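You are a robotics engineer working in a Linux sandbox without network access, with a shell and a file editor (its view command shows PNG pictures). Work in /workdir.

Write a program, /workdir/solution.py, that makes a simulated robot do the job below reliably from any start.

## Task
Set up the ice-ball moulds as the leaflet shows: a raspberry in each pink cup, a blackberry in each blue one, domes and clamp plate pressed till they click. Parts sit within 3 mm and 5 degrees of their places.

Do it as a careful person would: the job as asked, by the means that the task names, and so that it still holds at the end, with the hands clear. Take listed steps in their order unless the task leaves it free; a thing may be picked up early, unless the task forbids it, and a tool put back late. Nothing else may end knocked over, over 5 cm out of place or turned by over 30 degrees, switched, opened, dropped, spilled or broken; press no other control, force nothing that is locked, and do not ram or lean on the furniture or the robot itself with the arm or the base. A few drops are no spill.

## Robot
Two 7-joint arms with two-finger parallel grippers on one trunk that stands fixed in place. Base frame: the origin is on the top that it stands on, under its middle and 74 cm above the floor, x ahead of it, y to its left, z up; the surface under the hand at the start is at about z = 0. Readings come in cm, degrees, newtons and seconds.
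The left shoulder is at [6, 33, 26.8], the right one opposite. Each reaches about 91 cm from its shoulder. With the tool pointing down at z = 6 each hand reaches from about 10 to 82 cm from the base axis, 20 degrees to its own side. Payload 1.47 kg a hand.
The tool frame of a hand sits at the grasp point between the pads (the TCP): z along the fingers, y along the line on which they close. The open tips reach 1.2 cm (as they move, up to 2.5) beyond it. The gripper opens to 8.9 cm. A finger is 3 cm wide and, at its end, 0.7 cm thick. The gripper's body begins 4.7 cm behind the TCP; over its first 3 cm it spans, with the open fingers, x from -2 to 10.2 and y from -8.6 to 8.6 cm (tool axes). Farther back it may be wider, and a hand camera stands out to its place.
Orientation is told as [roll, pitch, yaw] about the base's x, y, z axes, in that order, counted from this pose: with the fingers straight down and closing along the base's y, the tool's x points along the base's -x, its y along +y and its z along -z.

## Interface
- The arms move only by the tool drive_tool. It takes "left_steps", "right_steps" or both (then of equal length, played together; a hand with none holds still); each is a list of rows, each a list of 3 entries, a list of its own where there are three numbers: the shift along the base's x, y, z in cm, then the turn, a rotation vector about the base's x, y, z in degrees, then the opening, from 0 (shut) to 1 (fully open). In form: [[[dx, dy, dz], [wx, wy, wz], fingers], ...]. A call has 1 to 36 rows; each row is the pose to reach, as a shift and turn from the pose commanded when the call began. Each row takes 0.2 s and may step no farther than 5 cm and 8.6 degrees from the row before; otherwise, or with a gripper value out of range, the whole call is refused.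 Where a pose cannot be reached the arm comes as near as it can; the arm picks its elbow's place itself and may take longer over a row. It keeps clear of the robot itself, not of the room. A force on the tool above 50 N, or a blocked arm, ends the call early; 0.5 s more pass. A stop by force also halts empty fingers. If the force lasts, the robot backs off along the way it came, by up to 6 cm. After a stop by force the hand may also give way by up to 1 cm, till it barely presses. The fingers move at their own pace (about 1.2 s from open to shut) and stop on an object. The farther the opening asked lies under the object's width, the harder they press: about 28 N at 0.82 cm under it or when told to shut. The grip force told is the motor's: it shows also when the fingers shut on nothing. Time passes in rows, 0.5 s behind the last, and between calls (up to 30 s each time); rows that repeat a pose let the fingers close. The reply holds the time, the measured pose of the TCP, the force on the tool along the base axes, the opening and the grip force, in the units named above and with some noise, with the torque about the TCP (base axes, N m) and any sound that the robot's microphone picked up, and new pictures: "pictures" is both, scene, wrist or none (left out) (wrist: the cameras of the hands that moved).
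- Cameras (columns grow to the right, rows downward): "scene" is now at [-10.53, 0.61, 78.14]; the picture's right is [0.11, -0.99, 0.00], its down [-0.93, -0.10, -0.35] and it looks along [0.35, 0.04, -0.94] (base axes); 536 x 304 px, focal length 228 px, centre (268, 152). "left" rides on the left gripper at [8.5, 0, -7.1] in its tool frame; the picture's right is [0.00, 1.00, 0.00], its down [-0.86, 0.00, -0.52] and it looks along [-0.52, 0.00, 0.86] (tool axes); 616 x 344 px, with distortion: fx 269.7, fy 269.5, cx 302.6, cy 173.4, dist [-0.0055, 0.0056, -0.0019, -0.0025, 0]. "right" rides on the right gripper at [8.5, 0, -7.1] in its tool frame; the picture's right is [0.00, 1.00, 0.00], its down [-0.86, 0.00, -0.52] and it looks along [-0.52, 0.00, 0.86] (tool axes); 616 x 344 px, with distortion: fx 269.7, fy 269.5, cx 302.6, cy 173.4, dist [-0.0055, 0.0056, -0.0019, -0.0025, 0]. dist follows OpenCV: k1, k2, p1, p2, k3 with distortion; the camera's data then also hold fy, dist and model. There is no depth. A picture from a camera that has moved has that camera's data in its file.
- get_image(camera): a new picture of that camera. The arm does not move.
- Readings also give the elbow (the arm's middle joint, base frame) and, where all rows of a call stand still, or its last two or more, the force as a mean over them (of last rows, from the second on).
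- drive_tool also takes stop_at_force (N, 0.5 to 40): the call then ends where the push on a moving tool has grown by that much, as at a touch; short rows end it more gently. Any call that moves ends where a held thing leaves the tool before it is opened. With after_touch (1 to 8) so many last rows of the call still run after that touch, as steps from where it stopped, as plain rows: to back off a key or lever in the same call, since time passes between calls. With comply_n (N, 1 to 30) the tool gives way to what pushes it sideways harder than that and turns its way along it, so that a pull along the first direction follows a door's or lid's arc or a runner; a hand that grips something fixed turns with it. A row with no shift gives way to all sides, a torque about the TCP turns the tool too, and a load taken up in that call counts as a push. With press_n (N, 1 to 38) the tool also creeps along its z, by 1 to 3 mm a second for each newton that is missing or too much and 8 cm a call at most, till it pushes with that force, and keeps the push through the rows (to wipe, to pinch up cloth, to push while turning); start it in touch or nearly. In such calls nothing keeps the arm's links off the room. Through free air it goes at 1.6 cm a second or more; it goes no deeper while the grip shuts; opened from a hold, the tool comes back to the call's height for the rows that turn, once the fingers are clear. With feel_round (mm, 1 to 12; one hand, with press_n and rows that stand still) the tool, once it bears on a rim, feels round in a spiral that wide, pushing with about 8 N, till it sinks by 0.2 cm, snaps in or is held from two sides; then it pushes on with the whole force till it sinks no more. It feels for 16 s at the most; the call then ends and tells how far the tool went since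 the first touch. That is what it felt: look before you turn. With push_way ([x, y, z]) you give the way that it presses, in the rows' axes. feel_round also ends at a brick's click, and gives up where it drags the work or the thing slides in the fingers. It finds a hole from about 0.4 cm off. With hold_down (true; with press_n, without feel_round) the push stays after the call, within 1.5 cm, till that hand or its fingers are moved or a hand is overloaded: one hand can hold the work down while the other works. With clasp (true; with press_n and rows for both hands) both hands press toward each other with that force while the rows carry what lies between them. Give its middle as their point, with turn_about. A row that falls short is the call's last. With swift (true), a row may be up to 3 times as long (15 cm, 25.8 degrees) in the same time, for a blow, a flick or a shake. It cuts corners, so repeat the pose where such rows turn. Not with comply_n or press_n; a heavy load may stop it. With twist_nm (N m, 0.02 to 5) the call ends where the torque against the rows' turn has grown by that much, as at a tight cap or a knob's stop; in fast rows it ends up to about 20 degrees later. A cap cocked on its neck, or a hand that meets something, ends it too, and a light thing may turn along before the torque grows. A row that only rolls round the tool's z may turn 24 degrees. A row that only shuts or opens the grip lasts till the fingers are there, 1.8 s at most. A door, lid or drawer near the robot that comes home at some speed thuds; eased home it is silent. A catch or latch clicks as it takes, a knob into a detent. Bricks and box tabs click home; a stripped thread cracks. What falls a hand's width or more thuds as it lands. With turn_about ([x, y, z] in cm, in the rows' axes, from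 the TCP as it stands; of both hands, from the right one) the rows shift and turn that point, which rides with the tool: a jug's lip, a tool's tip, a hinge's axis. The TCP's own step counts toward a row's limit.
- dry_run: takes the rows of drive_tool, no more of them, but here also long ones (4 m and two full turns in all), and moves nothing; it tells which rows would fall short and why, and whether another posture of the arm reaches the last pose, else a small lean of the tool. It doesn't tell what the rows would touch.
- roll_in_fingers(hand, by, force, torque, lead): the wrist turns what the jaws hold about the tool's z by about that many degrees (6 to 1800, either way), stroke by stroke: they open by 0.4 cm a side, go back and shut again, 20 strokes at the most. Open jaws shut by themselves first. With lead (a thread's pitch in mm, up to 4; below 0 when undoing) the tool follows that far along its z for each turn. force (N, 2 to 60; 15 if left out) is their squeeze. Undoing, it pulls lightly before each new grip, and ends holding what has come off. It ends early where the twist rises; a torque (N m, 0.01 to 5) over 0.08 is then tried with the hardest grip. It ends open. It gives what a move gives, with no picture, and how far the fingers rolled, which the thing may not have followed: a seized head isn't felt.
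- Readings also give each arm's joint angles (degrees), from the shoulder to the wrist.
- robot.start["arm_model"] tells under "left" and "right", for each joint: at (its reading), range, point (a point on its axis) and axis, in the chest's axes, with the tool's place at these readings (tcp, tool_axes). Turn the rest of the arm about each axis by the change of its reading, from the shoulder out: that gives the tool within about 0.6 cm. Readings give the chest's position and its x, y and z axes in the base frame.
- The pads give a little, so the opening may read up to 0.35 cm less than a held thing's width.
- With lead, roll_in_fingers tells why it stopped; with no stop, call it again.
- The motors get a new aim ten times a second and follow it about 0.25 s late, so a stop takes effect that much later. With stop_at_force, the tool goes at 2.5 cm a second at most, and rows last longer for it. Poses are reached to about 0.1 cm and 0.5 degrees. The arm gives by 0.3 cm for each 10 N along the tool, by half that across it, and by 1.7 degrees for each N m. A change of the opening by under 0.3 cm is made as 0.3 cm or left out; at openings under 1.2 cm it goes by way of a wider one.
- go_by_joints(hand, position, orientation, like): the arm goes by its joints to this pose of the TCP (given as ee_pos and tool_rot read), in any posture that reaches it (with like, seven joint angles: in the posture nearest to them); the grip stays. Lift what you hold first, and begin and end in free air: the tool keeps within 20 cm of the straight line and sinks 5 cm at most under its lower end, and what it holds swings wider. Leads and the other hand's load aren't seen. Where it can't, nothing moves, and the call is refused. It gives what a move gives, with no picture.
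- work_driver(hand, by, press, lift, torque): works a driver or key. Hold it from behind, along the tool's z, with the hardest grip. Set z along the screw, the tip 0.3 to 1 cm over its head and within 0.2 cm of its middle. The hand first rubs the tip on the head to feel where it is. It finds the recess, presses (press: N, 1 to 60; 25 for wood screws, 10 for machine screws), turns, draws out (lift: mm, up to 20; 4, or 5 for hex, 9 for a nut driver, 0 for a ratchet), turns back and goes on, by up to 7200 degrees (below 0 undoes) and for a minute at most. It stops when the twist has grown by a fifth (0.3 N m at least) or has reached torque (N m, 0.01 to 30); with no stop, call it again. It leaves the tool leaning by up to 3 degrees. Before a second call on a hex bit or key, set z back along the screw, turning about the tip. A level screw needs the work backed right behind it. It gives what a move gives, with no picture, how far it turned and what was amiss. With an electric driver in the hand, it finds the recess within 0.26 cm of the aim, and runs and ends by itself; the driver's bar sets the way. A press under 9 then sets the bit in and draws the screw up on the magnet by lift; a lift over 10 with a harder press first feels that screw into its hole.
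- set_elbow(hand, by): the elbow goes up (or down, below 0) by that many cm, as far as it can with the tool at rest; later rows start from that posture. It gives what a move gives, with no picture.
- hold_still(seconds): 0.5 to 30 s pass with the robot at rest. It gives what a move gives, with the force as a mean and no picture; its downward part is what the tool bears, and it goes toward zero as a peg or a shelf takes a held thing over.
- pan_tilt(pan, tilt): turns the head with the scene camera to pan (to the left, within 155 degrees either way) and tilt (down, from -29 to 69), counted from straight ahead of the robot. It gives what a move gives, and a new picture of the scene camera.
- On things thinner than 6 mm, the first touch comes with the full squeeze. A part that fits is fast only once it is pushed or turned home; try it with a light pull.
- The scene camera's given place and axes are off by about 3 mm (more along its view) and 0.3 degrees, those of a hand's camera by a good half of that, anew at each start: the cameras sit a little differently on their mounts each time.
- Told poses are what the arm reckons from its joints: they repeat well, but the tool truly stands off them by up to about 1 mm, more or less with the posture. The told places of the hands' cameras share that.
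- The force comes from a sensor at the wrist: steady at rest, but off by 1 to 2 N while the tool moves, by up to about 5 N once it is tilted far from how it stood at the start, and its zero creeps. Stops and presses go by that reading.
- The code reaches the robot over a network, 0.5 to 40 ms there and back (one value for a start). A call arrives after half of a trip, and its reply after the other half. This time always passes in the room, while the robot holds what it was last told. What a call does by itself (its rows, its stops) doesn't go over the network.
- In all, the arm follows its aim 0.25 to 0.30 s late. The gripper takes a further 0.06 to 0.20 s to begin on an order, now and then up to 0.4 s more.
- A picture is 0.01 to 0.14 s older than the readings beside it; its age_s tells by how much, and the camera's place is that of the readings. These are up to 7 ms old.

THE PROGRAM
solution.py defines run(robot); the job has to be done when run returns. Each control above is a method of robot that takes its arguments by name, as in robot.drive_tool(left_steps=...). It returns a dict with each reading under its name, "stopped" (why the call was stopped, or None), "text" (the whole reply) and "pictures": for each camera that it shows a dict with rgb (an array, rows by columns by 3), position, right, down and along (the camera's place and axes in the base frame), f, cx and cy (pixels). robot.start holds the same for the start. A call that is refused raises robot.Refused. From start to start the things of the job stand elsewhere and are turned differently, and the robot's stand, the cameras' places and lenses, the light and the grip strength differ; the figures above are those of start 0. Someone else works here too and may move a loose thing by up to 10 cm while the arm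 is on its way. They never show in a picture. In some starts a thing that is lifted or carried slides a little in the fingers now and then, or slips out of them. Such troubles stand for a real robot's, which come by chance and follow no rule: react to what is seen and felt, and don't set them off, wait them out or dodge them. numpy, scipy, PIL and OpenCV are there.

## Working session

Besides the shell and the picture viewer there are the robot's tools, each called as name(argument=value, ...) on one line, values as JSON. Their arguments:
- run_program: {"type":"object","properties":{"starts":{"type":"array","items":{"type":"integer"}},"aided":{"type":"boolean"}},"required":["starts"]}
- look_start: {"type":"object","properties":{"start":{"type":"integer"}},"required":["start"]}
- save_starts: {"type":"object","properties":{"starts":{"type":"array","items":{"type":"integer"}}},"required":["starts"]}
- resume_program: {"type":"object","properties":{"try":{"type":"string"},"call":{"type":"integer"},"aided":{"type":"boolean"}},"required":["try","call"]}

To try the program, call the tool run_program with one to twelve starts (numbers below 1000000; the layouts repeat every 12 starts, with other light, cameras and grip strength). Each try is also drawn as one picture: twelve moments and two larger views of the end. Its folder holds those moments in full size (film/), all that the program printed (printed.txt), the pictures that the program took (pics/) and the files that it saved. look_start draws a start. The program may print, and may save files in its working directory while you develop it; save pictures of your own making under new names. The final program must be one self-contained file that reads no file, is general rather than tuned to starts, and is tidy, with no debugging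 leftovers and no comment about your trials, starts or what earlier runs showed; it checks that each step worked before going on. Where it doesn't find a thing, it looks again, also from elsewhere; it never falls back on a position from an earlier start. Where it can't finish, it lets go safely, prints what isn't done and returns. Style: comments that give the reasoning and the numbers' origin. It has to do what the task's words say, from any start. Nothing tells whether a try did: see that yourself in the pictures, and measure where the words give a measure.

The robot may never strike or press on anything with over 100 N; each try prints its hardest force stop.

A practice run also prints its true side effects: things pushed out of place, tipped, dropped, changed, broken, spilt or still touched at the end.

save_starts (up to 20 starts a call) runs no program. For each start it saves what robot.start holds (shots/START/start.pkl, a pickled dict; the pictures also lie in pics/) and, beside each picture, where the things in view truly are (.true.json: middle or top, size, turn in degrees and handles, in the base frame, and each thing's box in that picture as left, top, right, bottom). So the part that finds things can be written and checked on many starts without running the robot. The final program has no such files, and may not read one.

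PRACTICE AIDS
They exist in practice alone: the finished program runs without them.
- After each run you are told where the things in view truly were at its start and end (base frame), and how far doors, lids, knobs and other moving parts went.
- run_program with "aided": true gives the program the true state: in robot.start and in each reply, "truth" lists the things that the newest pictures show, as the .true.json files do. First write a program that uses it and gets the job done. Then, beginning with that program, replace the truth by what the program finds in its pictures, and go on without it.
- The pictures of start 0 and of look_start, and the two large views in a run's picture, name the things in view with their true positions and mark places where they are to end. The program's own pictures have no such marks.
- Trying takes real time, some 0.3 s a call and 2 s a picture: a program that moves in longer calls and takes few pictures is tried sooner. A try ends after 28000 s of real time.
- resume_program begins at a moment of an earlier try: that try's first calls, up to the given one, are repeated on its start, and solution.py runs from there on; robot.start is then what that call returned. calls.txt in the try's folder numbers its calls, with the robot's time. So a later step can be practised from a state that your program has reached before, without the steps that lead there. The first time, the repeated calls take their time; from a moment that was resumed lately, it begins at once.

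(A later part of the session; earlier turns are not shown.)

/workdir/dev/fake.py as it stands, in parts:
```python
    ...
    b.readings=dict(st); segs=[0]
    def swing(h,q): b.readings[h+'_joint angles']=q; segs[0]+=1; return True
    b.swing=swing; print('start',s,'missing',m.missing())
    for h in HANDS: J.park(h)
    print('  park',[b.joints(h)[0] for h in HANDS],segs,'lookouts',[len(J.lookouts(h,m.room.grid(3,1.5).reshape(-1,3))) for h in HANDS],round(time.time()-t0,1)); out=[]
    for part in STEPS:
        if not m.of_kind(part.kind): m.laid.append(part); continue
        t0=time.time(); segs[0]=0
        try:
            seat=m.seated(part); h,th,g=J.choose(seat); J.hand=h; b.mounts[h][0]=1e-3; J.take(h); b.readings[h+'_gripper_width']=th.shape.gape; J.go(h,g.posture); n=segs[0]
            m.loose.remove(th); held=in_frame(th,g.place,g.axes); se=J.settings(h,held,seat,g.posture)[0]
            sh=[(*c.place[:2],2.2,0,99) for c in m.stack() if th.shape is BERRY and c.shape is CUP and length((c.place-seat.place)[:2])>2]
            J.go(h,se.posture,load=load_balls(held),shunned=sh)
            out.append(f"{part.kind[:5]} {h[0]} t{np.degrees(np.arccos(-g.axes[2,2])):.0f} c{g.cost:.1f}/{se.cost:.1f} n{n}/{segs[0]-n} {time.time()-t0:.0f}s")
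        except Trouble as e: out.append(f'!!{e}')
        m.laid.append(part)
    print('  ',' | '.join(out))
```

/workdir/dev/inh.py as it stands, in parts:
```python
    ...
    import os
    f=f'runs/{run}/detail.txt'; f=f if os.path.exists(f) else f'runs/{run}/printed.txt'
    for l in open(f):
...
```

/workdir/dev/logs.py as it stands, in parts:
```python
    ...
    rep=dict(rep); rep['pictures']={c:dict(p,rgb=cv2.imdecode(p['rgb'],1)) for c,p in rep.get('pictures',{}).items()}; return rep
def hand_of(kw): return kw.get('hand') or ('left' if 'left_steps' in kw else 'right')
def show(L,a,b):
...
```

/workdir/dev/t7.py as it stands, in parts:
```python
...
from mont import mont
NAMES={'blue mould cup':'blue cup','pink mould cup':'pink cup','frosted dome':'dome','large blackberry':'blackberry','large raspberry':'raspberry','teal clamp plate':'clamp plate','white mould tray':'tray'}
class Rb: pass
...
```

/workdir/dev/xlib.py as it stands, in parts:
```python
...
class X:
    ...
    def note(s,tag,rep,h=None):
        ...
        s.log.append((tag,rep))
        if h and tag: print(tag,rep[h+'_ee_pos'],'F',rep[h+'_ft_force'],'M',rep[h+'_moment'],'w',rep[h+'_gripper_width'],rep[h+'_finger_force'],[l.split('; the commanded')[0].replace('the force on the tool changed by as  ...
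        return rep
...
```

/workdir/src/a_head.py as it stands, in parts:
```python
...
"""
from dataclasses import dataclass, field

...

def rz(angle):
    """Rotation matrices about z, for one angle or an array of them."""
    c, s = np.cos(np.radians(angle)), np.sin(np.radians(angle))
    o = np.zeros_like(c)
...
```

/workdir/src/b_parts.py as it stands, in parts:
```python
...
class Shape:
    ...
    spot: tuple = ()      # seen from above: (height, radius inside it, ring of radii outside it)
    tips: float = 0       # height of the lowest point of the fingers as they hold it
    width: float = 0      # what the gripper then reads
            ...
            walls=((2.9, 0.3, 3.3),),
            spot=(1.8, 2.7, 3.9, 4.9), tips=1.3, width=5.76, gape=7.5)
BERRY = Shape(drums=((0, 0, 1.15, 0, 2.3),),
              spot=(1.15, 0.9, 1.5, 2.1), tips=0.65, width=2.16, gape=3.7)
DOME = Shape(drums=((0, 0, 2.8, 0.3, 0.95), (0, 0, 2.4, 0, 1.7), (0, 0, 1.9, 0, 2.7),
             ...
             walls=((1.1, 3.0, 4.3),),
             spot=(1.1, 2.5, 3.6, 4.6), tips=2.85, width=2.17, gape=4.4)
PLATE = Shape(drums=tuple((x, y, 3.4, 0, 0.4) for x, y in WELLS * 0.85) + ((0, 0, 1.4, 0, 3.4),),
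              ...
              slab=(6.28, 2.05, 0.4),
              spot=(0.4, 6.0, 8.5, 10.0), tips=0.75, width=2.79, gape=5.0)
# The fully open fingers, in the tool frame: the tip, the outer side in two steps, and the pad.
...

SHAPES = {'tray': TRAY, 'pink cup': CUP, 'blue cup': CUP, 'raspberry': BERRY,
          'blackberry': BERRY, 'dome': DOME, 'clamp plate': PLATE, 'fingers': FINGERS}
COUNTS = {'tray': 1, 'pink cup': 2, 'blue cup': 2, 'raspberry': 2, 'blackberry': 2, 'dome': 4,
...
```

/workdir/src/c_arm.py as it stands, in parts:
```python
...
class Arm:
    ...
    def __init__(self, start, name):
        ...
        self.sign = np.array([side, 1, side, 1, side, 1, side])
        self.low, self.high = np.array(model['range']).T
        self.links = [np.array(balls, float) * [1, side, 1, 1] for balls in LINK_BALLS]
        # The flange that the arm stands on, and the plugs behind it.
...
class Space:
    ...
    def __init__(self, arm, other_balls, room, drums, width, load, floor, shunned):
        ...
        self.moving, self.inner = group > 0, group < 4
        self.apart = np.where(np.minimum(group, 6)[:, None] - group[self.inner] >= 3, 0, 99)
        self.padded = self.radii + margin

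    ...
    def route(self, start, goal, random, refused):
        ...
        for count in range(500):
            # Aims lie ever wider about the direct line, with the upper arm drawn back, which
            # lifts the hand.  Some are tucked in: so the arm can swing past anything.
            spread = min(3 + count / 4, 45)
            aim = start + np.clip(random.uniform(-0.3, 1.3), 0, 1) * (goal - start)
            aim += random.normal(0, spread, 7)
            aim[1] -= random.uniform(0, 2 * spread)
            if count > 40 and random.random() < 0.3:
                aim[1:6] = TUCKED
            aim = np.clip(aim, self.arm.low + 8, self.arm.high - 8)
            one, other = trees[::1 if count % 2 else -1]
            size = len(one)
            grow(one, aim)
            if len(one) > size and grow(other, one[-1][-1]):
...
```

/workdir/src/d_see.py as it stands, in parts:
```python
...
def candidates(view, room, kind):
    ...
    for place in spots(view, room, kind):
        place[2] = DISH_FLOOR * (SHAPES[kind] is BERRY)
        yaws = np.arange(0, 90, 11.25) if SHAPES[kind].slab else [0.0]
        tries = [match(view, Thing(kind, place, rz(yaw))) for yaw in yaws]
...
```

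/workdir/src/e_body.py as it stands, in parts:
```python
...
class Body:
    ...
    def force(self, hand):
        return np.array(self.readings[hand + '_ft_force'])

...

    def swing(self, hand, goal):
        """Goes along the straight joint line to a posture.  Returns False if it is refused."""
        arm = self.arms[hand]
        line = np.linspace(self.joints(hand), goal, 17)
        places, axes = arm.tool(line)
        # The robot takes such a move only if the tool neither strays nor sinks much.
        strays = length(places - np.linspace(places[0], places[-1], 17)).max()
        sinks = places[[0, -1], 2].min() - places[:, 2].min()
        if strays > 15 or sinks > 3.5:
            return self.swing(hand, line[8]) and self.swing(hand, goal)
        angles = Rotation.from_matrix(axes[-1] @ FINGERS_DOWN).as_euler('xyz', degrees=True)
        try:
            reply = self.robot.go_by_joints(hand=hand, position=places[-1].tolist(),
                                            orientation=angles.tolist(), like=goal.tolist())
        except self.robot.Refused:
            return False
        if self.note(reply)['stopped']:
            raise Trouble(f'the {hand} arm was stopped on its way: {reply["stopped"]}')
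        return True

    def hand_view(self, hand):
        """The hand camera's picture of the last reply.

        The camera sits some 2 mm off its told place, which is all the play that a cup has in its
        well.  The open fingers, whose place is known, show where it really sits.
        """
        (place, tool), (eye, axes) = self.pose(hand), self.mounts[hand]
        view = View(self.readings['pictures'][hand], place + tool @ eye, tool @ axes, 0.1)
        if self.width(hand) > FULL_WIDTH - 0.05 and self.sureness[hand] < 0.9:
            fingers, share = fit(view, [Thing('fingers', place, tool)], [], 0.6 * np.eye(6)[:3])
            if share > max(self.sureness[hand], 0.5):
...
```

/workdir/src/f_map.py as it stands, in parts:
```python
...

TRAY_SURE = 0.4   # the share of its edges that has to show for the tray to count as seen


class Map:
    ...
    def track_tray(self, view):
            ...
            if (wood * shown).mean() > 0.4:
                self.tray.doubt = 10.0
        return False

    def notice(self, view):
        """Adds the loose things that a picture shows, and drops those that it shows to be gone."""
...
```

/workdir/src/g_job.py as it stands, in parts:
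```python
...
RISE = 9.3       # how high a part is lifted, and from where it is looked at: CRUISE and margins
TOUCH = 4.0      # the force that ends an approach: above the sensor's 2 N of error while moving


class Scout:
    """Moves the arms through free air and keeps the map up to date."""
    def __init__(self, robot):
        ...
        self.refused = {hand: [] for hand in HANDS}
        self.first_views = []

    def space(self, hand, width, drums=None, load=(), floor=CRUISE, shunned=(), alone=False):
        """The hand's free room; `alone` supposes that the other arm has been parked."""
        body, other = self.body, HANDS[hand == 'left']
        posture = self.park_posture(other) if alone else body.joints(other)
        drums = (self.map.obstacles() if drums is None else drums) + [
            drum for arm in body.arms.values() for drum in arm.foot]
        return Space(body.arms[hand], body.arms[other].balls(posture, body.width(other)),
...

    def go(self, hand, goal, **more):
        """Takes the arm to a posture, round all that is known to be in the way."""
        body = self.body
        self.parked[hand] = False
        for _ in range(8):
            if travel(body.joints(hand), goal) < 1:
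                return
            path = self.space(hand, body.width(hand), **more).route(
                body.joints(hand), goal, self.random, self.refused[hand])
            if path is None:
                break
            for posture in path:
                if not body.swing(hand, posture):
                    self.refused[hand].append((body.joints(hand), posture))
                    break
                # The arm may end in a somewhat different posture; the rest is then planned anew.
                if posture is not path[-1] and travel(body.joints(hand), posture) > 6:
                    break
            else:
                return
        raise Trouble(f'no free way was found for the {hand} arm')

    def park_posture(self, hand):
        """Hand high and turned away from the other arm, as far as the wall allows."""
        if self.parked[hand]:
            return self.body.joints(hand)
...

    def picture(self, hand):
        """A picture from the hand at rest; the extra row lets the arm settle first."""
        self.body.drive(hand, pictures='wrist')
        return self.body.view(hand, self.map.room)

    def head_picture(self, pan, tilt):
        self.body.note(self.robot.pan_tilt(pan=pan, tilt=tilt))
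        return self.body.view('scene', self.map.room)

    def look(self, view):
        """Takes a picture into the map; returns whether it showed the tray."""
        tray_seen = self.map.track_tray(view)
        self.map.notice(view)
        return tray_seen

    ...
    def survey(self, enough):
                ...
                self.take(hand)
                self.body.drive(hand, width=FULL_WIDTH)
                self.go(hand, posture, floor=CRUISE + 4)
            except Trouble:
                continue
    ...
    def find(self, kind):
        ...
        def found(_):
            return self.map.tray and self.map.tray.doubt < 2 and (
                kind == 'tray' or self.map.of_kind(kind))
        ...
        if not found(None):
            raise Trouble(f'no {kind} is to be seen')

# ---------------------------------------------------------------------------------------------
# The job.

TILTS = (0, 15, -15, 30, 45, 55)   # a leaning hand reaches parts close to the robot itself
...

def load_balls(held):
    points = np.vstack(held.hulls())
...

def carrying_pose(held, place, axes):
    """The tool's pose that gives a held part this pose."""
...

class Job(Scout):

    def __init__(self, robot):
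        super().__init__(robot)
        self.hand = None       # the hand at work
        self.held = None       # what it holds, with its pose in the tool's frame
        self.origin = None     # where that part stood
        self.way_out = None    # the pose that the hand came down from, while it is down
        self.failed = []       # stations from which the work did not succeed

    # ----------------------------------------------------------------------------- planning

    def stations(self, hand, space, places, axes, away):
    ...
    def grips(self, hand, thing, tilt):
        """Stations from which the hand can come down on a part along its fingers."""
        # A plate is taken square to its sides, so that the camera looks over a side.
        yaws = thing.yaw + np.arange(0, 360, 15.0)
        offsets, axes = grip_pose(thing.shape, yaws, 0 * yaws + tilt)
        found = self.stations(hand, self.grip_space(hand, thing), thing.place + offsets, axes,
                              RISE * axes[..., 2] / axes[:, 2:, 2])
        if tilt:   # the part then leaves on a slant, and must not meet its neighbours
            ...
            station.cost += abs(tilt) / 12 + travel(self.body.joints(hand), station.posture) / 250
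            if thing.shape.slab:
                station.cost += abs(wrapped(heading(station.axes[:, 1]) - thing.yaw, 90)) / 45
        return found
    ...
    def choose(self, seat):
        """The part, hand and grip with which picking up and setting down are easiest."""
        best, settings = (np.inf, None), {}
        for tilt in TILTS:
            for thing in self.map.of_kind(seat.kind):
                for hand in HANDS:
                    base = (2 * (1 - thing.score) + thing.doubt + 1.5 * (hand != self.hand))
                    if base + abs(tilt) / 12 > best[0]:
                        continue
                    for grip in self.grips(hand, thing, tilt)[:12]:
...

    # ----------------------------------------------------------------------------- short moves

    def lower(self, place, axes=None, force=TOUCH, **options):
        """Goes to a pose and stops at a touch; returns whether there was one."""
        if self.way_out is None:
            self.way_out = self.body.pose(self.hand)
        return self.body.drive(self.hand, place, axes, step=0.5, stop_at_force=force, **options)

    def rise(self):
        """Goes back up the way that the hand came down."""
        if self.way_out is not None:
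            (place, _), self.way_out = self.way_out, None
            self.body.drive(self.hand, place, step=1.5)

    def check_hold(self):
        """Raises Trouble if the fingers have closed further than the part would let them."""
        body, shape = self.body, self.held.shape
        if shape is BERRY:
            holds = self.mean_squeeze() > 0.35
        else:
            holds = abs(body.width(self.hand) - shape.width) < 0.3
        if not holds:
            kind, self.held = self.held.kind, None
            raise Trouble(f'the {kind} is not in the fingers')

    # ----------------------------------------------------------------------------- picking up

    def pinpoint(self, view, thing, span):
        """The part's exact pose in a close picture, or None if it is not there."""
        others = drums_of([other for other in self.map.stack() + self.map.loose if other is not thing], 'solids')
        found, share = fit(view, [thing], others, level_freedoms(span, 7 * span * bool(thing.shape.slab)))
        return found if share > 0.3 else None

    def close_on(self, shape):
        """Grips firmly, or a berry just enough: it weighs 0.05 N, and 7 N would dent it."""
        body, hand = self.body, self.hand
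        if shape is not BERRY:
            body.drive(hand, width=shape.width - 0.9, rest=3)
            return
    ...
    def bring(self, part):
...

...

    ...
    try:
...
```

```bash
cd /workdir && python3 - <<'E'
p='src/a_head.py'; s=open(p).read()
s=s.replace('''

def rz(angle):''','''

class Blocked(Trouble):
    """The work cannot be done from this side, but may be from another."""


def rz(angle):''',1)
open(p,'w').write(s)

p='src/c_arm.py'; s=open(p).read()
s=s.replace("""        self.low, self.high = np.array(model['range']).T
""","""        self.low, self.high = np.array(model['range'], float).T
        self.low[1] = -60   # go_by_joints leans the upper arm no further back, whatever its range
""")
s=s.replace("""        self.apart = np.where(np.minimum(group, 6)[:, None] - group[self.inner] >= 3, 0, 99)
""","""        self.apart = np.where(np.minimum(group, 6)[:, None] - group[self.inner] >= 3, 0.0, 99)
        self.apart[:, group[self.inner] == 0] -= 2.3   # the robot gives the column a wider berth
""")
a=s.index("            # Aims lie ever wider"); b=s.index("            one, other = trees")
s=s[:a]+'''            # Aims lie ever wider about the direct line, with the upper arm drawn back, which
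            # lifts the hand; the wrist makes up for that, so that a load stays about level.
            # Some are tucked in: so the arm can swing past anything.
            spread = min(3 + count / 4, 45)
            line = start + np.clip(random.uniform(-0.3, 1.3), 0, 1) * (goal - start)
            aim = line + random.normal(0, spread, 7) * (1, 1, 0.3, 1, 0.2, 0.2, 1)
            aim[1] = max(aim[1] - random.uniform(0, 2 * spread), TUCKED[0])
            aim[5] -= (aim - line)[[1, 3]].sum() * np.cos(np.radians(aim[4]))
            if count > 40 and random.random() < 0.3:
                aim[1:6] = TUCKED
            aim = np.clip(aim, self.arm.low + 8, self.arm.high - 8)
'''+s[b:]
open(p,'w').write(s)

p='src/e_body.py'; s=open(p).read()
a=s.index("    def swing("); b=s.index("    def hand_view(")
s=s[:a]+'''    def swing(self, hand, goal):
        """Goes along the straight joint line to a posture.  Returns False if it is refused."""
        arm, start = self.arms[hand], self.joints(hand)
        line = np.linspace(start, goal, 17)
        places, axes = arm.tool(line)
        # The robot takes such a move only if the tool neither strays nor sinks much, and may lose
        # the posture where the wrist goes through its stretched position.  Short steps get there.
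        strays = length(places - np.linspace(places[0], places[-1], 17)).max()
        sinks = places[[0, -1], 2].min() - places[:, 2].min()
        short = np.abs(goal - start)[1:6].max() < 12
        if strays < 15 and sinks < 3.5 and (short or start[5] * goal[5] > 0):
            angles = Rotation.from_matrix(axes[-1] @ FINGERS_DOWN).as_euler('xyz', degrees=True)
            try:
                reply = self.robot.go_by_joints(hand=hand, position=places[-1].tolist(),
                                                orientation=angles.tolist(), like=goal.tolist())
            except self.robot.Refused:
                if short:
                    return False
            else:
                if self.note(reply)['stopped']:
                    raise Trouble(f'the {hand} arm was stopped on its way: {reply["stopped"]}')
                return True
        return self.swing(hand, line[8]) and self.is_at(hand, line[8]) and self.swing(hand, goal)

    def is_at(self, hand, posture):
        """Whether the arm has this shape; joints that are in line may share a turn at will."""
        balls = self.arms[hand].centres(np.array([posture, self.joints(hand)]), np.zeros((1, 4)))
        return length(balls[0] - balls[1]).max() < 3

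'''+s[b:]
open(p,'w').write(s)
E
sed -n '/def route/,$p' src/c_arm.py | head -5
```

```text
    def route(self, start, goal, random, refused):
        """Postures to pass on straight joint lines, or None.

        A tree of free lines grows from either end until the two meet; then corners are cut.
        """
```

```bash
cd /workdir && python3 - <<'E'
p='src/e_body.py'; s=open(p).read()
a=s.index("    def swing("); b=s.index("    def hand_view(")
s=s[:a]+'''    def swing(self, hand, goal):
        """Goes along the straight joint line toward a posture, as far as one call can.

        Returns the posture that was aimed at, or None if even a short step is refused.
        """
        start = self.joints(hand)
        line = np.linspace(start, goal, 17)
        places, axes = self.arms[hand].tool(line)
        # The robot takes such a move only if the tool neither strays nor sinks much, and it may
        # lose the posture where the wrist goes through its stretched position in a long step.
        strays = length(places - np.linspace(places[0], places[-1], 17)).max()
        sinks = places[[0, -1], 2].min() - places[:, 2].min()
        short = np.abs(goal - start).max() < 12
        if not short and (strays > 15 or sinks > 3.5 or start[5] * goal[5] < 0):
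            return self.swing(hand, line[8])
        angles = Rotation.from_matrix(axes[-1] @ FINGERS_DOWN).as_euler('xyz', degrees=True)
        try:
            reply = self.robot.go_by_joints(hand=hand, position=places[-1].tolist(),
                                            orientation=angles.tolist(), like=goal.tolist())
        except self.robot.Refused:
            return None if short else self.swing(hand, line[8])
        if self.note(reply)['stopped']:
            raise Trouble(f'the {hand} arm was stopped on its way: {reply["stopped"]}')
        return goal

'''+s[b:]
open(p,'w').write(s)

p='src/g_job.py'; s=open(p).read()
# ---- Scout
s=s.replace("""        self.first_views = []

    def space(""","""        self.first_views = []
        self.hand = None   # the hand at work
        self.held = None   # what it holds, with its pose in the tool's frame

    def holds(self, hand):
        return hand == self.hand and self.held is not None

    def space(""")
a=s.index("    def go(self"); b=s.index("    def park_posture")
s=s[:a]+'''    def go(self, hand, goal, **more):
        """Takes the arm and its load to a posture, round all that is known to be in the way."""
        body, path = self.body, None
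        self.parked[hand] = False
        load = load_balls(self.held) if self.holds(hand) else ()
        for _ in range(60):
            if travel(body.joints(hand), goal) < 1:
                return
            path = path or self.space(hand, body.width(hand), load=load, **more).route(
                body.joints(hand), goal, self.random, self.refused[hand])
            if not path:
                break
            aim = body.swing(hand, path[0])
            if aim is None:
                self.refused[hand].append((body.joints(hand), path[0]))
            elif travel(aim, goal) < 1:
                return
            # The arm may end in a somewhat different posture; the rest is then planned anew.
            if aim is None or travel(body.joints(hand), aim) > 6:
                path = None
            elif aim is path[0]:
                path.pop(0)
        raise Blocked(f'no free way was found for the {hand} arm')

'''+s[b:]
a=s.index("    def picture(self"); b=s.index("    def look(self")
s=s[:a]+'''    def picture(self, hand):
        """A picture from the hand at rest; the extra row lets the arm settle first."""
        self.body.drive(hand, pictures='wrist')
        return self.body.view(hand, self.map.room)

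    def head_picture(self, pan, tilt):
        self.body.note(self.robot.pan_tilt(pan=pan, tilt=tilt))
        return self.body.view('scene', self.map.room)

'''+s[b:]
s=s.replace('''        tray_seen = self.map.track_tray(view)
        self.map.notice(view)
''','''        if self.held:
            view.hide(from_frame(self.held, *self.body.pose(self.hand)).hulls(), wholly=True)
        tray_seen = self.map.track_tray(view)
        self.map.notice(view)
''')
s=s.replace("""                self.body.drive(hand, width=FULL_WIDTH)
                self.go(hand, posture, floor=CRUISE + 4)
            except Trouble:""","""                if not self.holds(hand):
                    self.body.drive(hand, width=FULL_WIDTH)
                self.go(hand, posture, floor=CRUISE + 4)
            except Blocked:""")
a=s.index("def load_balls("); b=s.index("def carrying_pose(")
lb=s[a:b]; s=s[:a]+s[b:]
s=s.replace("class Scout:",lb+"class Scout:")
a=s.index("# The job.\n"); a=s.rindex('# -----',0,a)
open(p,'w').write(s[:a]); open('src/h_job.py','w').write(s[a:])
E
git -C /workdir status 2>/dev/null | head -1; mv src/g_job.py src/g_scout.py; python3 - <<'E'
p='/workdir/src/h_job.py'; s=open(p).read()
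a=s.index("class Job(Scout):"); b=s.index("    # ----------------------------------------------------------------------------- planning")
s=s[:a]+'''class Job(Scout):

    def __init__(self, robot):
        super().__init__(robot)
        self.source = None    # the station of the last grip, and the part as it stood there
        self.way_out = None   # the place that the hand came down from, while it is down
        self.gape = None      # the opening that frees the fingers down there
        self.trying = None    # the hand and posture of the present attempt
        self.failed = []      # those of the attempts that were blocked
        self.mistaken = []    # places at which a closer look did not find the expected part

'''+s[b:]
s=s.replace("""        # A plate is taken square to its sides, so that the camera looks over a side.
""","")
s=s.replace("""            if thing.shape.slab:
                station.cost +=""","""            if thing.shape.slab:   # taken square, so that the camera looks over a side
                station.cost +=""")
s=s.replace("""                    base = (2 * (1 - thing.score) + thing.doubt + 1.5 * (hand != self.hand))
""","""                    base = (2 * (1 - thing.score) + thing.doubt + 1.5 * (hand != self.hand)
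                            + 4 * sum(length(thing.place - place) < 3 for place in self.mistaken))
""")
a=s.index("    # ----------------------------------------------------------------------------- short moves"); b=s.index("def leaflet_steps")
s=s[:a]+'''    # ----------------------------------------------------------------------------- short moves

    def lower(self, place, axes, step=0.5):
        """Goes to a pose, `step` in a row, and stops at a touch; returns whether there was one."""
        body = self.body
        if self.way_out is None:
            self.way_out = body.pose(self.hand)[0]
        stopped = body.drive(self.hand, place, axes, step=step, stop_at_force=TOUCH)
        if stopped and self.held:
            self.check_hold()
        if 'out of reach' in body.readings['text']:
            raise Blocked(f'the {self.hand} hand does not get there')
        return bool(stopped)

    def rise(self):
        """Goes back up the way that the hand came down."""
        if self.way_out is not None:
            place, self.way_out = self.way_out, None
            self.body.drive(self.hand, place, step=1.5)

    def release(self):
        self.body.drive(self.hand, width=self.gape, rest=2)
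        self.held = None

    def squeezes(self, count):
        """Readings of the grip force: a faint one drowns in their 0.3 N of noise."""
        yield self.body.squeeze(self.hand)
        for _ in range(count - 1):
            self.body.drive(self.hand)
            yield self.body.squeeze(self.hand)

    def check_hold(self):
        """Raises Trouble if the fingers no longer feel the part.  Empty ones read 0.2 N at most."""
        if self.held.shape is BERRY:
            holds = any(squeeze > 0.35 for squeeze in self.squeezes(8))
        else:
            holds = self.body.squeeze(self.hand) > 5
        if not holds:
            kind, self.held = self.held.kind, None
            raise Trouble(f'the {kind} is not in the fingers')

    # ----------------------------------------------------------------------------- picking up

    def pinpoint(self, view, thing, span):
        """The part's exact pose in a close picture, or None if it is not there."""
        others = [other for other in self.map.stack() + self.map.loose if other is not thing]
        found, share = fit(view, [thing], drums_of(others, 'solids'),
                           level_freedoms(span, 7 * span * bool(thing.shape.slab)))
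        return found if share > 0.3 else None

    def sight(self, thing):
        """Looks down on the part that the hand has come for, and corrects its place in the map."""
        view = self.picture(self.hand)
        cover = view.cover.copy()
        self.look(view)
        view.cover = cover
        near = [other for other in self.map.of_kind(thing.kind)
                if length(other.place - thing.place) < 2.2]
        if not near:
            raise Trouble(f'the {thing.kind} is not where it was seen')
        part = self.pinpoint(view, near[0], 1.0)
        if not part:
            self.map.loose.remove(near[0])
            self.mistaken.append(near[0].place)
            raise Blocked(f'what was taken for a {thing.kind} does not look like one from close by')
        near[0].place, near[0].axes = part.place, part.axes
        return near[0]

    def close_on(self, shape):
        """Grips firmly, or a berry just enough: it weighs 0.05 N, and 7 N would dent it."""
        body, hand = self.body, self.hand
        if shape is not BERRY:
            body.drive(hand, width=shape.width - 0.9, rest=3)
            return body.squeeze(hand) > 5 and abs(body.width(hand) - shape.width) < 0.25
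        # A berry is 2.0 to 2.2 across and gives 1 N for each half millimetre.  The fingers make
        # so small a step only by way of a wider opening.
        for width in np.arange(2.21, 1.8, -0.05):
            body.drive(hand, width=2.7, rest=1)
            body.drive(hand, width=width, rest=3)
            squeeze = body.squeeze(hand)
            if squeeze > 1.2 or squeeze > 0.35 and np.mean(list(self.squeezes(4))) > 0.7:
                return True
        return False

    def pick(self, seat):
        body = self.body
        hand, thing, grip = self.choose(seat)
        self.hand, self.gape, self.trying = hand, thing.shape.gape, (hand, grip.posture)
        self.take(hand)
        body.drive(hand, width=self.gape)
        self.go(hand, grip.posture)

        seen, part = thing.moved(thing.place), self.sight(thing)
        turn = rz(wrapped(part.yaw - seen.yaw, 90) * bool(part.shape.slab))
        place, axes = part.place + turn @ (grip.place - seen.place), turn @ grip.axes
        way = np.linspace(station_place(place, axes), place, 4)
        postures, reached = body.arms[hand].solve(np.tile(body.joints(hand), (4, 1)), way, axes)
        if not reached.all() or self.grip_space(hand, part).slack(postures).min() < -0.3:
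            raise Blocked(f'there is no room for the hand at the {part.kind}')
        body.drive(hand, way[0], axes)
        if self.lower(place, axes):
            raise Blocked(f'the hand was stopped on its way down to the {part.kind}')

        # Seen flat from between the fingers, its place is less exact than from above.
        between = self.pinpoint(self.picture(hand), part, 0.8)
        if not between or length(between.place - part.place) > 0.5:
            raise Blocked(f'the {part.kind} is not between the fingers')
        if not self.close_on(part.shape):
            raise Blocked(f'the fingers did not close on the {part.kind} as they should')
        self.map.loose.remove(part)
        self.source = Station(0, grip.posture, place, axes), part
        self.held = in_frame(part, *body.pose(hand))
        self.held.place[1] = 0   # the fingers centre it
        self.rise()
        self.check_hold()

    def put_back(self):
        """Stands the held part where it was taken from.  Let go, it stands upright again."""
        hand, (grip, part) = self.hand, self.source
        self.take(hand)
        self.go(hand, grip.posture)
        self.body.drive(hand, station_place(grip.place, grip.axes), grip.axes)
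        if self.lower(station_place(grip.place, grip.axes, 2), grip.axes):
            raise Trouble(f'the place that the {part.kind} came from is not free')
        self.lower(grip.place + 0.15 * UP, grip.axes, GENTLE)
        self.gape = part.shape.gape
        self.release()
        self.map.loose.append(part)
        self.rise()

    # ----------------------------------------------------------------------------- setting down

    def measure_held(self, view):
        """Measures how far the part has slid in the fingers."""
        place, axes = self.body.pose(self.hand)
        part = from_frame(self.held, place, axes)
        sink, shift = np.r_[UP, 0, 0, 0], np.r_[np.cross(axes[:, 1], UP), 0, 0, 0]
        spin, lean = np.r_[0, 0, 0, UP], np.r_[0, 0, 0, axes[:, 1]]
        if part.shape.slab:
            found = fit(view, [part], [], [0.8 * sink, 0.4 * shift, 9 * spin])[0]
            found, share = fit(view, [found], [], [0.2 * sink, 0.2 * shift, spin, 5 * lean])
        else:
            # One picture of a small round part tells only one direction; things slide downward.
            found, share = fit(view, [part], [], [0.7 * sink])
            share *= found.place[2] < part.place[2] - 0.15
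        if share > 0.4:
            self.held = in_frame(found, place, axes)

    def aim(self, part):
        """Looks at the held part and the tray; returns the part's seat and the tool's pose there."""
        view = self.picture(self.hand)
        self.check_hold()
        if part.shape is not BERRY:
            self.measure_held(view)
        now = from_frame(self.held, *self.body.pose(self.hand))
        view.hide(now.hulls(), wholly=True)
        if not self.map.track_tray(view):
            self.map.tray.doubt = LOST
            raise Blocked('the tray is not to be seen under the hand')
        seat = self.map.seated(part)
        turn = wrapped(now.yaw - seat.yaw, 90) if part.shape.slab else 0
        return (seat, *carrying_pose(self.held, self.release_place(seat), rz(now.yaw - turn)))

    def carry(self, seat):
        """Takes the held part to a station over its seat."""
        hand = self.hand
        found = self.settings(hand, self.held, seat, self.body.joints(hand))
        if not found:
            self.trying = hand, self.source[0].posture
            raise Misfit(f'held as it is, the {seat.kind} cannot be brought to its place')
        self.trying = hand, found[0].posture
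        self.take(hand)
        # A berry is not carried over the other cups: from a wrong one it could not be taken back.
        shunned = [(*cup.place[:2], 2.2, 0, 99) for cup in self.map.stack() if seat.shape is BERRY
                   and cup.shape is CUP and length((cup.place - seat.place)[:2]) > 2]
        try:
            self.go(hand, found[0].posture, shunned=shunned)
        except Blocked:
            self.go(hand, found[0].posture)

    def set_down(self, part):
        body, hand, shape = self.body, self.hand, part.shape
        expected = self.map.seated(part)
        self.carry(expected)
        seat, place, axes = self.aim(part)
        if length(seat.place - expected.place) > 1.5:
            raise Trouble('the tray has been moved')
        body.drive(hand, np.r_[place[:2], body.pose(hand)[0][2]], axes)

        # It is aimed again from 0.8 above the rim, or the spouts, that it has to pass.  If it
        # stops half as high as those, or higher, it has not passed them.
        hover, caught = {CUP: (1.9, 0.55), BERRY: (0, 0), DOME: (1.5, 0.4), PLATE: (2.7, 0.6)}[shape]
        self.gape, clicks = shape.width + (0.8 if shape is BERRY else 1.3), body.clicks
        for _ in range(2):
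            if self.lower(place + hover * UP, axes):
                raise Misfit(f'the {part.kind} met something above its place')
            expected, (seat, place, axes) = seat, self.aim(part)
            if length(seat.place - expected.place) > 0.8:
                raise Trouble('the tray has been moved')
            self.lower(place + hover * UP, axes)
            if shape is BERRY or (self.lower(place - 0.4 * UP, axes, GENTLE)
                                  and body.pose(hand)[0][2] < place[2] + caught):
                break
        else:
            raise Misfit(f'the {part.kind} does not go down into its place')
        if shape in (DOME, PLATE):
            self.press(clicks)
        self.release()
        self.rise()
        body.drive(hand, width=FULL_WIDTH)
        if not self.is_in_place(part):
            raise Trouble(f'the {part.kind} is not to be seen in its place')

    def press(self, clicks):
        """Presses the held part straight down, ever harder, until it clicks."""
        body, hand = self.body, self.hand
        unloaded = body.force(hand)
        for force in (10, 16, 22, 28, 33, 38, 38):
            if body.clicks > clicks:
                return
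            # Under load the arm bends sideways, 0.015 for each newton, and would drag the tray.
            sideways = (body.force(hand) - unloaded) * (1, 1, 0)
            body.drive(hand, body.pose(hand)[0] + 0.015 * sideways, rest=4, press_n=force,
                       push_way=[0, 0, -1])
        if body.clicks == clicks:
            raise Misfit(f'the {self.held.kind} did not click')

    def is_in_place(self, part):
        """Looks from the empty hand whether the part's colour shows in its seat."""
        view = self.picture(self.hand)
        there = self.map.shows_seated(view, part)
        if there:
            self.map.laid.append(part)
        self.look(view)
        return there

    # ----------------------------------------------------------------------------- the steps

    def recover(self, trouble):
        """Gets the hand up and clear after a trouble, so that the step can start over."""
        if isinstance(trouble, Blocked):
            self.failed.append(self.trying)
        if self.held:
            with suppress(Trouble):
                self.check_hold()
        if not self.held and self.way_out is not None:
            self.release()
        self.rise()
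        if self.held and isinstance(trouble, Misfit):
            self.put_back()
        elif self.hand and not self.held:
            # What has slipped out lies below the hand, most likely.
            self.body.drive(self.hand, width=FULL_WIDTH)
            self.look(self.picture(self.hand))

    def bring(self, part):
        """Does one step of the leaflet, starting over where something goes wrong."""
        trouble = None
        for _ in range(10):
            try:
                if trouble:
                    self.recover(trouble)
                self.find('tray')
                if not self.held:
                    self.find(part.kind)
                    self.pick(self.map.seated(part))
                self.set_down(part)
                return
            except NotFound:
                raise
            except Trouble as new:
                trouble = new
                print(f'{part.kind}: {trouble}')
        raise Trouble(f'the {part.kind} could not be put in its place')

    def leave(self):
        """Lets go of what is held, where it came from, and takes both hands clear."""
        with suppress(Trouble):
            if self.hand:
                self.recover(Misfit() if self.held else Trouble())
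        for hand in HANDS if self.map.room.table else ():
            with suppress(Trouble):
                self.park(hand)


'''+s[b:]
a=s.index("def run(robot):")
s=s[:a]+'''def run(robot):
    job = Job(robot)
    try:
        job.find_all()
        for part in STEPS:
            job.bring(part)
    except Trouble as trouble:
        left = ', '.join(part.kind for part in STEPS if part not in job.map.laid)
        print(f'Stopped, as {trouble}.  Not done: {left}.')
    job.leave()
'''
s=s.replace('''def carrying_pose(''','''def station_place(place, axes, height=RISE):
    """The place that lies so much higher than a pose, back along the fingers."""
    return place + height * axes[..., 2] / axes[..., 2:, 2]


def carrying_pose(''')
s=s.replace("""                              RISE * axes[..., 2] / axes[:, 2:, 2])""","""                              station_place(0, axes))""")
open(p,'w').write(s)

p='/workdir/src/a_head.py'; s=open(p).read()
s=s.replace('''

def rz(angle):''','''

class Misfit(Blocked):
    """The part does not go in as it is held; it has to be put back and taken anew."""


class NotFound(Trouble):
    """A search of the whole table did not find what is needed."""


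def rz(angle):''',1).replace("from dataclasses","from contextlib import suppress\nfrom dataclasses")
open(p,'w').write(s)
p='/workdir/src/g_scout.py'; s=open(p).read()
s=s.replace("raise Trouble(f'no {kind} is to be seen')","raise NotFound(f'no {kind} is to be seen')").replace("self.map.tray.doubt < 2 and","self.map.tray.doubt < LOST and")
s=s.replace("""while moving
""","""while moving
GENTLE = 0.15    # step in a row before a sure touch: the arm stops 0.25 s late, at 33 N for each cm
""",1)
open(p,'w').write(s)
p='/workdir/src/f_map.py'; s=open(p).read()
s=s.replace("count as seen\n","count as seen\nLOST = 1.5        # the doubt about the place of a tray that has to be searched for\n")
s=s.replace("self.tray.doubt = 10.0","self.tray.doubt = LOST")
s=s.replace('''    def notice(self''','''    def shows_seated(self, view, part):
        """Whether the picture shows the part's colour where the part is to end."""
        height, radius = part.shape.patch
        patch = self.seated(part).place + np.vstack([circle(radius * share, height, 16)
                                                     for share in (0.75, 1)])
        colour, shown = view.share(COLOURS[part.kind], patch)
        return shown.mean() > 0.3 and colour[shown].mean() > 0.3

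    def notice(self''')
open(p,'w').write(s)
p='/workdir/src/b_parts.py'; s=open(p).read()
s=s.replace("""    tips: float = 0 ""","""    patch: tuple = ()     # (height, radius) of a ring on it that shows when it is in its place
    tips: float = 0 """)
s=s.replace("spot=(1.8, 2.7, 3.9, 4.9), ","spot=(1.8, 2.7, 3.9, 4.9), patch=(3.0, 2.5), ").replace("spot=(1.15, 0.9, 1.5, 2.1), ","spot=(1.15, 0.9, 1.5, 2.1), patch=(1.4, 0.55), ").replace("spot=(1.1, 2.5, 3.6, 4.6), ","spot=(1.1, 2.5, 3.6, 4.6), patch=(2.4, 1.6), ").replace("spot=(0.4, 6.0, 8.5, 10.0), ","spot=(0.4, 6.0, 8.5, 10.0), patch=(0.4, 4.0), ")
open(p,'w').write(s)
p='/workdir/src/d_see.py'; s=open(p).read()
s=s.replace("""        place[2] = DISH_FLOOR * (SHAPES[kind] is BERRY)
""","""        if SHAPES[kind] is BERRY:   # it lies in its dish, unless it has fallen on the bare table
            wood, shown = view.share('wood', place + circle(2.0, 0))
            place[2] = DISH_FLOOR * ((wood * shown).sum() < 0.7 * shown.sum())
""")
open(p,'w').write(s)
E
python3 dev/build.py
```

```text
1783 lines
```

```bash
cd /workdir && python3 - <<'E'
p='src/h_job.py'; s=open(p).read()
s=s.replace("""        self.release()
        self.rise()
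        body.drive(hand, width=FULL_WIDTH)
        if not self.is_in_place(part):
            raise Trouble(f'the {part.kind} is not to be seen in its place')
""","""        self.release()
        self.rise()
        if not self.look_after(part, clicked=shape in (DOME, PLATE)):
            raise Trouble(f'the {part.kind} is not to be seen in its place')
""")
a=s.index("    def is_in_place("); b=s.index("    # ----------------------------------------------------------------------------- the steps")
s=s[:a]+'''    def look_after(self, part, clicked=False, fallen=False):
        """Looks down from the hand that has just held the part; returns whether that is set up.

        A berry that has fallen into its cup is as it should be.  Anything else that has fallen
        into its seat counts as loose, to be taken again and set down properly.
        """
        self.body.drive(self.hand, width=FULL_WIDTH)
        view = self.picture(self.hand)
        if clicked or self.map.shows_seated(view, part):
            if fallen and part.shape is not BERRY:
                self.map.loose.append(self.map.seated(part))
            else:
                self.map.laid.append(part)
        self.look(view)
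        return part in self.map.laid

'''+s[b:]
a=s.index("    def recover("); b=s.index("def leaflet_steps")
s=s[:a]+'''    def recover(self, trouble):
        """Gets the hand up and clear after a trouble, so that the step can start over."""
        if isinstance(trouble, Blocked):
            self.failed.append(self.trying)
        if self.held:
            with suppress(Trouble):
                self.check_hold()
        if not self.held and self.way_out is not None:
            self.release()
        self.rise()
        if self.held and isinstance(trouble, Misfit):
            self.put_back()

    def bring(self, part):
        """Does one step of the leaflet, starting over where something goes wrong."""
        trouble = None
        for _ in range(10):
            try:
                if trouble:
                    self.recover(trouble)
                if self.source and not self.held:   # it has left the fingers, right here
                    self.source = None
                    if self.look_after(part, fallen=True):
                        return
                self.find('tray')
                if not self.held:
                    self.find(part.kind)
                    self.pick(self.map.seated(part))
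                self.set_down(part)
                self.source = None
                return
            except NotFound:
                raise
            except Trouble as new:
                trouble = new
                print(f'{part.kind}: {trouble}')
        raise Trouble(f'the {part.kind} could not be put in its place')

    def leave(self):
        """Lets go of what is held, where it came from, and takes both hands clear."""
        with suppress(Trouble):
            self.recover(Misfit())
        for hand in HANDS if self.map.room.table else ():
            with suppress(Trouble):
                self.park(hand)


'''+s[b:]
s=s.replace("""        self.map.loose.append(part)
        self.rise()
""","""        self.source = None
        self.map.loose.append(part)
        self.rise()
""")
s=s.replace("""        best, settings = (np.inf, None), {}
        for tilt in TILTS:
            for thing in self.map.of_kind(seat.kind):""","""        best, settings, things = (np.inf, None), {}, self.map.of_kind(seat.kind)
        things = [thing for thing in things if length(thing.place - seat.place) < 2] or things
        for tilt in TILTS:
            for thing in things:""")
s=s.replace("self.source = None    # the station of the last grip, and the part as it stood there","self.source = None    # for a part on its way: where it was gripped, and how it stood")
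open(p,'w').write(s)
E
cat > dev/tail.py <<'E'
# ---- dev only: logging of calls, truth and fits
import pickle as _pk, time as _tm, traceback as _tb, os as _os, builtins as _bi
_NAMES={'blue mould cup':'blue cup','pink mould cup':'pink cup','frosted dome':'dome','large blackberry':'blackberry','large raspberry':'raspberry','teal clamp plate':'clamp plate','white mould tray':'tray'}
_D=[]
def _p(*a): _D.append(' '.join(map(str,a)))
def print(*a):
    _p(f'#{_R.n} !!',*a); _bi.print(f'#{_R.n}',*a)
class _Rec:
    def __init__(s,r): s._r=r; s.start=r.start; s.Refused=r.Refused; s.log=[('start',{},s._slim(r.start))]; s.truth=r.start.get('truth',[]); s.n=0; s.t=0
    def _slim(s,rep):
        rep=dict(rep); rep.pop('text',0); rep['pictures']={c:dict(p,rgb=cv2.imencode('.png',p['rgb'])[1]) for c,p in (rep.get('pictures') or {}).items()}; return rep
    def __getattr__(s,name):
        def call(**kw):
            s.n+=1
            try: rep=getattr(s._r,name)(**kw)
            except s.Refused as e:
                s.log.append((name,kw,str(e))); _p(f'   #{s.n} REFUSED',name,str(e)[:200]); raise
            s.log.append((name,kw,s._slim(rep)))
            s.t=rep.get('time_s',s.t)
            if rep.get('pictures') and 'truth' in rep: s.truth=rep['truth']
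            h=kw.get('hand') or ('left' if 'left_steps' in kw else 'right')
            odd=[f'{k}={str(v)[:90]}' for k,v in rep.items() if v and (k in('stopped','heard') or 'reach' in k or 'short' in k)]
            if name=='go_by_joints':
                a=Arm(s.start,h); c=a.centres(np.array([rep[h+'_joint angles'],kw['like']]),np.zeros((1,4))); d=length(c[0]-c[1]).max()
                if d>4: odd.append(f"POSTURE off {d:.0f}cm like {np.round(kw['like'])} by {np.round(np.array(rep[h+'_joint angles'])-kw['like'])}")
            if odd or 'press_n' in kw: _p(f'   #{s.n}',name[:5],kw.get('press_n',''),rep[h+'_ee_pos'],'F',rep[h+'_ft_force'],'w',rep[h+'_gripper_width'],*[o.replace('the force on the tool changed by as much as was asked','touch').split('; the comm')[0] for o in odd])
            return rep
        return call
def _err(t):
    c=[x for x in _R.truth if _NAMES.get(x['name'])==t.kind]
    if not c: return ''
    x=min(c,key=lambda x:length(np.array(x['centre'][:2])-t.place[:2])); mid=t.place+t.axes[:,2]*x['size'][2]/2
    return f"err {np.round(mid-x['centre'],2)}"+(f" yaw {wrapped(t.yaw-x['yaw'],90):.1f}" if t.shape.slab else '')+(f" TILT {x['tilt']}" if x.get('tilt',0)>2 else '')
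def _wrap(owner,name,after=None,before=None):
    f=owner[name] if isinstance(owner,dict) else getattr(owner,name)
    def g(*a,**k):
        if before: before(*a,**k)
        r=f(*a,**k)
        if after: after(r,*a,**k)
        return r
    if isinstance(owner,dict): owner[name]=g
    else: setattr(owner,name,g)
_wrap(globals(),'fit',lambda r,v,th,*a:_p(f'     #{_R.n} fit {r[0].kind} {r[1]:.2f} s{v.scale(r[0].place):.0f} d{np.round(r[0].place-th[0].place,2)}'+(f' dyaw {wrapped(r[0].yaw-th[0].yaw):.1f}' if r[0].shape.slab else ''),_err(r[0]) if r[1]>.3 else '') if r[1]>0 else 0)
_wrap(Job,'choose',lambda r,s,seat:_p(f'  #{_R.n} choose',r[0],r[1].place.round(1),f'score {r[1].score:.2f} cost {r[2].cost:.1f} tilt {np.degrees(np.arcsin(r[2].axes[2,0])):.0f}',r[2].posture.round(),_err(r[1])))
_wrap(Job,'bring',before=lambda s,p:_p(f'#{_R.n} t={_R.t:.0f} ===',p.kind,p.place))
def _inhand(r,s,v):
    c=[x for x in _R.truth if _NAMES.get(x['name'])==s.held.kind]; P,A=s.body.pose(s.hand); now=from_frame(s.held,P,A)
    if not c: return
    x=min(c,key=lambda x:length(np.array(x['centre'])-now.place)); mid=now.place+now.axes[:,2]*x['size'][2]/2
    _p(f'     #{_R.n} inhand true-believed (tool)',np.round((x['centre']-mid)@A,2),'tilt',x.get('tilt',0))
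_wrap(Job,'measure_held',_inhand)
_wrap(Job,'close_on',lambda r,s,sh:_p(f'     #{_R.n} closed ask {s.body.asked[s.hand]:.2f}',s.body.width(s.hand),s.body.squeeze(s.hand),r))
_wrap(Job,'lower',lambda r,s,place,axes,step=.5:_p(f'     #{_R.n} gentle',s.held and s.held.kind,r,f'over {s.body.pose(s.hand)[0][2]-place[2]-.4:.2f}') if step<.5 else 0)
def _seated(r,m,v,part):
    h,rad=part.shape.patch; c,sh=v.share(COLOURS[part.kind],m.seated(part).place+np.vstack([circle(rad*k,h,16) for k in(.75,1)]))
    _p(f'     #{_R.n} seated {part.kind} {r} shown {sh.mean():.2f} colour {c[sh].mean() if sh.any() else 0:.2f}')
_wrap(Map,'shows_seated',_seated)
_wrap(Scout,'survey',lambda r,s,e:_p(f'  #{_R.n} survey done; missing',s.map.missing(),[(t.kind,*t.place[:2].round(1).tolist(),round(float(t.score),2),round(float(t.doubt),1)) for t in s.map.loose]))
_wrap(Space,'route',lambda r,*a:_p(f'  #{_R.n} route',r and len(r)) if r is None or len(r)>2 else 0)
_run=run
def run(robot):
    global _R
    _R=_Rec(robot); t=_tm.process_time()
    try: _run(_R)
    except Exception: print(_tb.format_exc()[-700:])
    finally:
        print(f'END t={_R.t:.0f} cpu {_tm.process_time()-t:.0f}')
        open('detail.txt','w').write('\n'.join(_D)+'\n'); _pk.dump(_R.log,open('log.pkl','wb'))
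E
python3 - <<'E'
p='/workdir/dev/fake.py'; s=open(p).read()
s=s.replace("def swing(h,q): b.readings[h+'_joint angles']=q; segs[0]+=1; return True","""tl=[0]
    def swing(h,q):
        if J.held: tl[0]=max(tl[0],np.degrees(np.arccos((b.arms[h].tool(np.linspace(b.joints(h),q,9))[1]@J.held.axes)[:,2,2].min().clip(-1,1))))
        b.readings[h+'_joint angles']=q; segs[0]+=1; return q""")
s=s.replace(" b.mounts[h][0]=1e-3;"," tl[0]=0;").replace("J.go(h,se.posture,load=load_balls(held),shunned=sh)","J.held=held; J.go(h,se.posture,shunned=sh)").replace("{time.time()-t0:.0f}s\")","T{tl[0]:.0f}\")").replace("        m.laid.append(part)\n    print","        m.laid.append(part); J.held=None\n    print")
s=s.replace("print('  ',' | '.join(out))","print('  ',' | '.join(o for o in out if '!!' in o or int(o.split('T')[-1])>25 or ' t0 ' not in o and ' t15 ' not in o))").replace("; print('start',s,'missing',m.missing())","; print('start',s,end=' ')").replace("    print('  park'","    if 0:print('  park'")
open(p,'w').write(s)
E
time python3 dev/fake.py 0 1 2 3 4 5 6 7 8 9 10 11
```

```text
start 0 Traceback (most recent call last):
  File "/workdir/dev/fake.py", line 29, in <module>
    out.append(f"{part.kind[:5]} {h[0]} t{np.degrees(np.arccos(-g.axes[2,2])):.0f} c{g.cost:.1f}/{se.cost:.1f} n{n}/{segs[0]-n} T{tl[0]:.0f}")
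    ^^^
NameError: name 'out' is not defined. Did you mean: 'oct'?

real	0m3.006s
user	0m2.846s
sys	0m0.233s
```

```bash
cd /workdir && sed -i 's/^    for part in STEPS:/    out=[]\n    for part in STEPS:/' dev/fake.py && (python3 dev/fake.py 0 1 2 3 4 5 > /tmp/f1.txt 2>&1 & python3 dev/fake.py 6 7 8 9 10 11 > /tmp/f2.txt 2>&1; wait); cat /tmp/f1.txt /tmp/f2.txt
```

```text
start 0    blue  l t30 c9.0/4.8 n2/1 T62
start 1    pink  r t45 c8.4/6.5 n6/3 T13
start 2    
start 3    blue  r t45 c8.1/4.9 n5/4 T88
start 4    pink  l t15 c1.4/5.7 n1/1 T44 | blue  l t30 c6.8/4.7 n2/2 T3
start 5    pink  l t45 c4.3/4.7 n2/2 T18
start 6    
start 7    
start 8    
start 9    blue  r t45 c7.3/6.3 n3/3 T41 | dome l t45 c4.8/0.4 n4/1 T1
start 10    
start 11    
```

```bash
cd /workdir && python3 dev/build.py tail
```

```text
1861 lines
```

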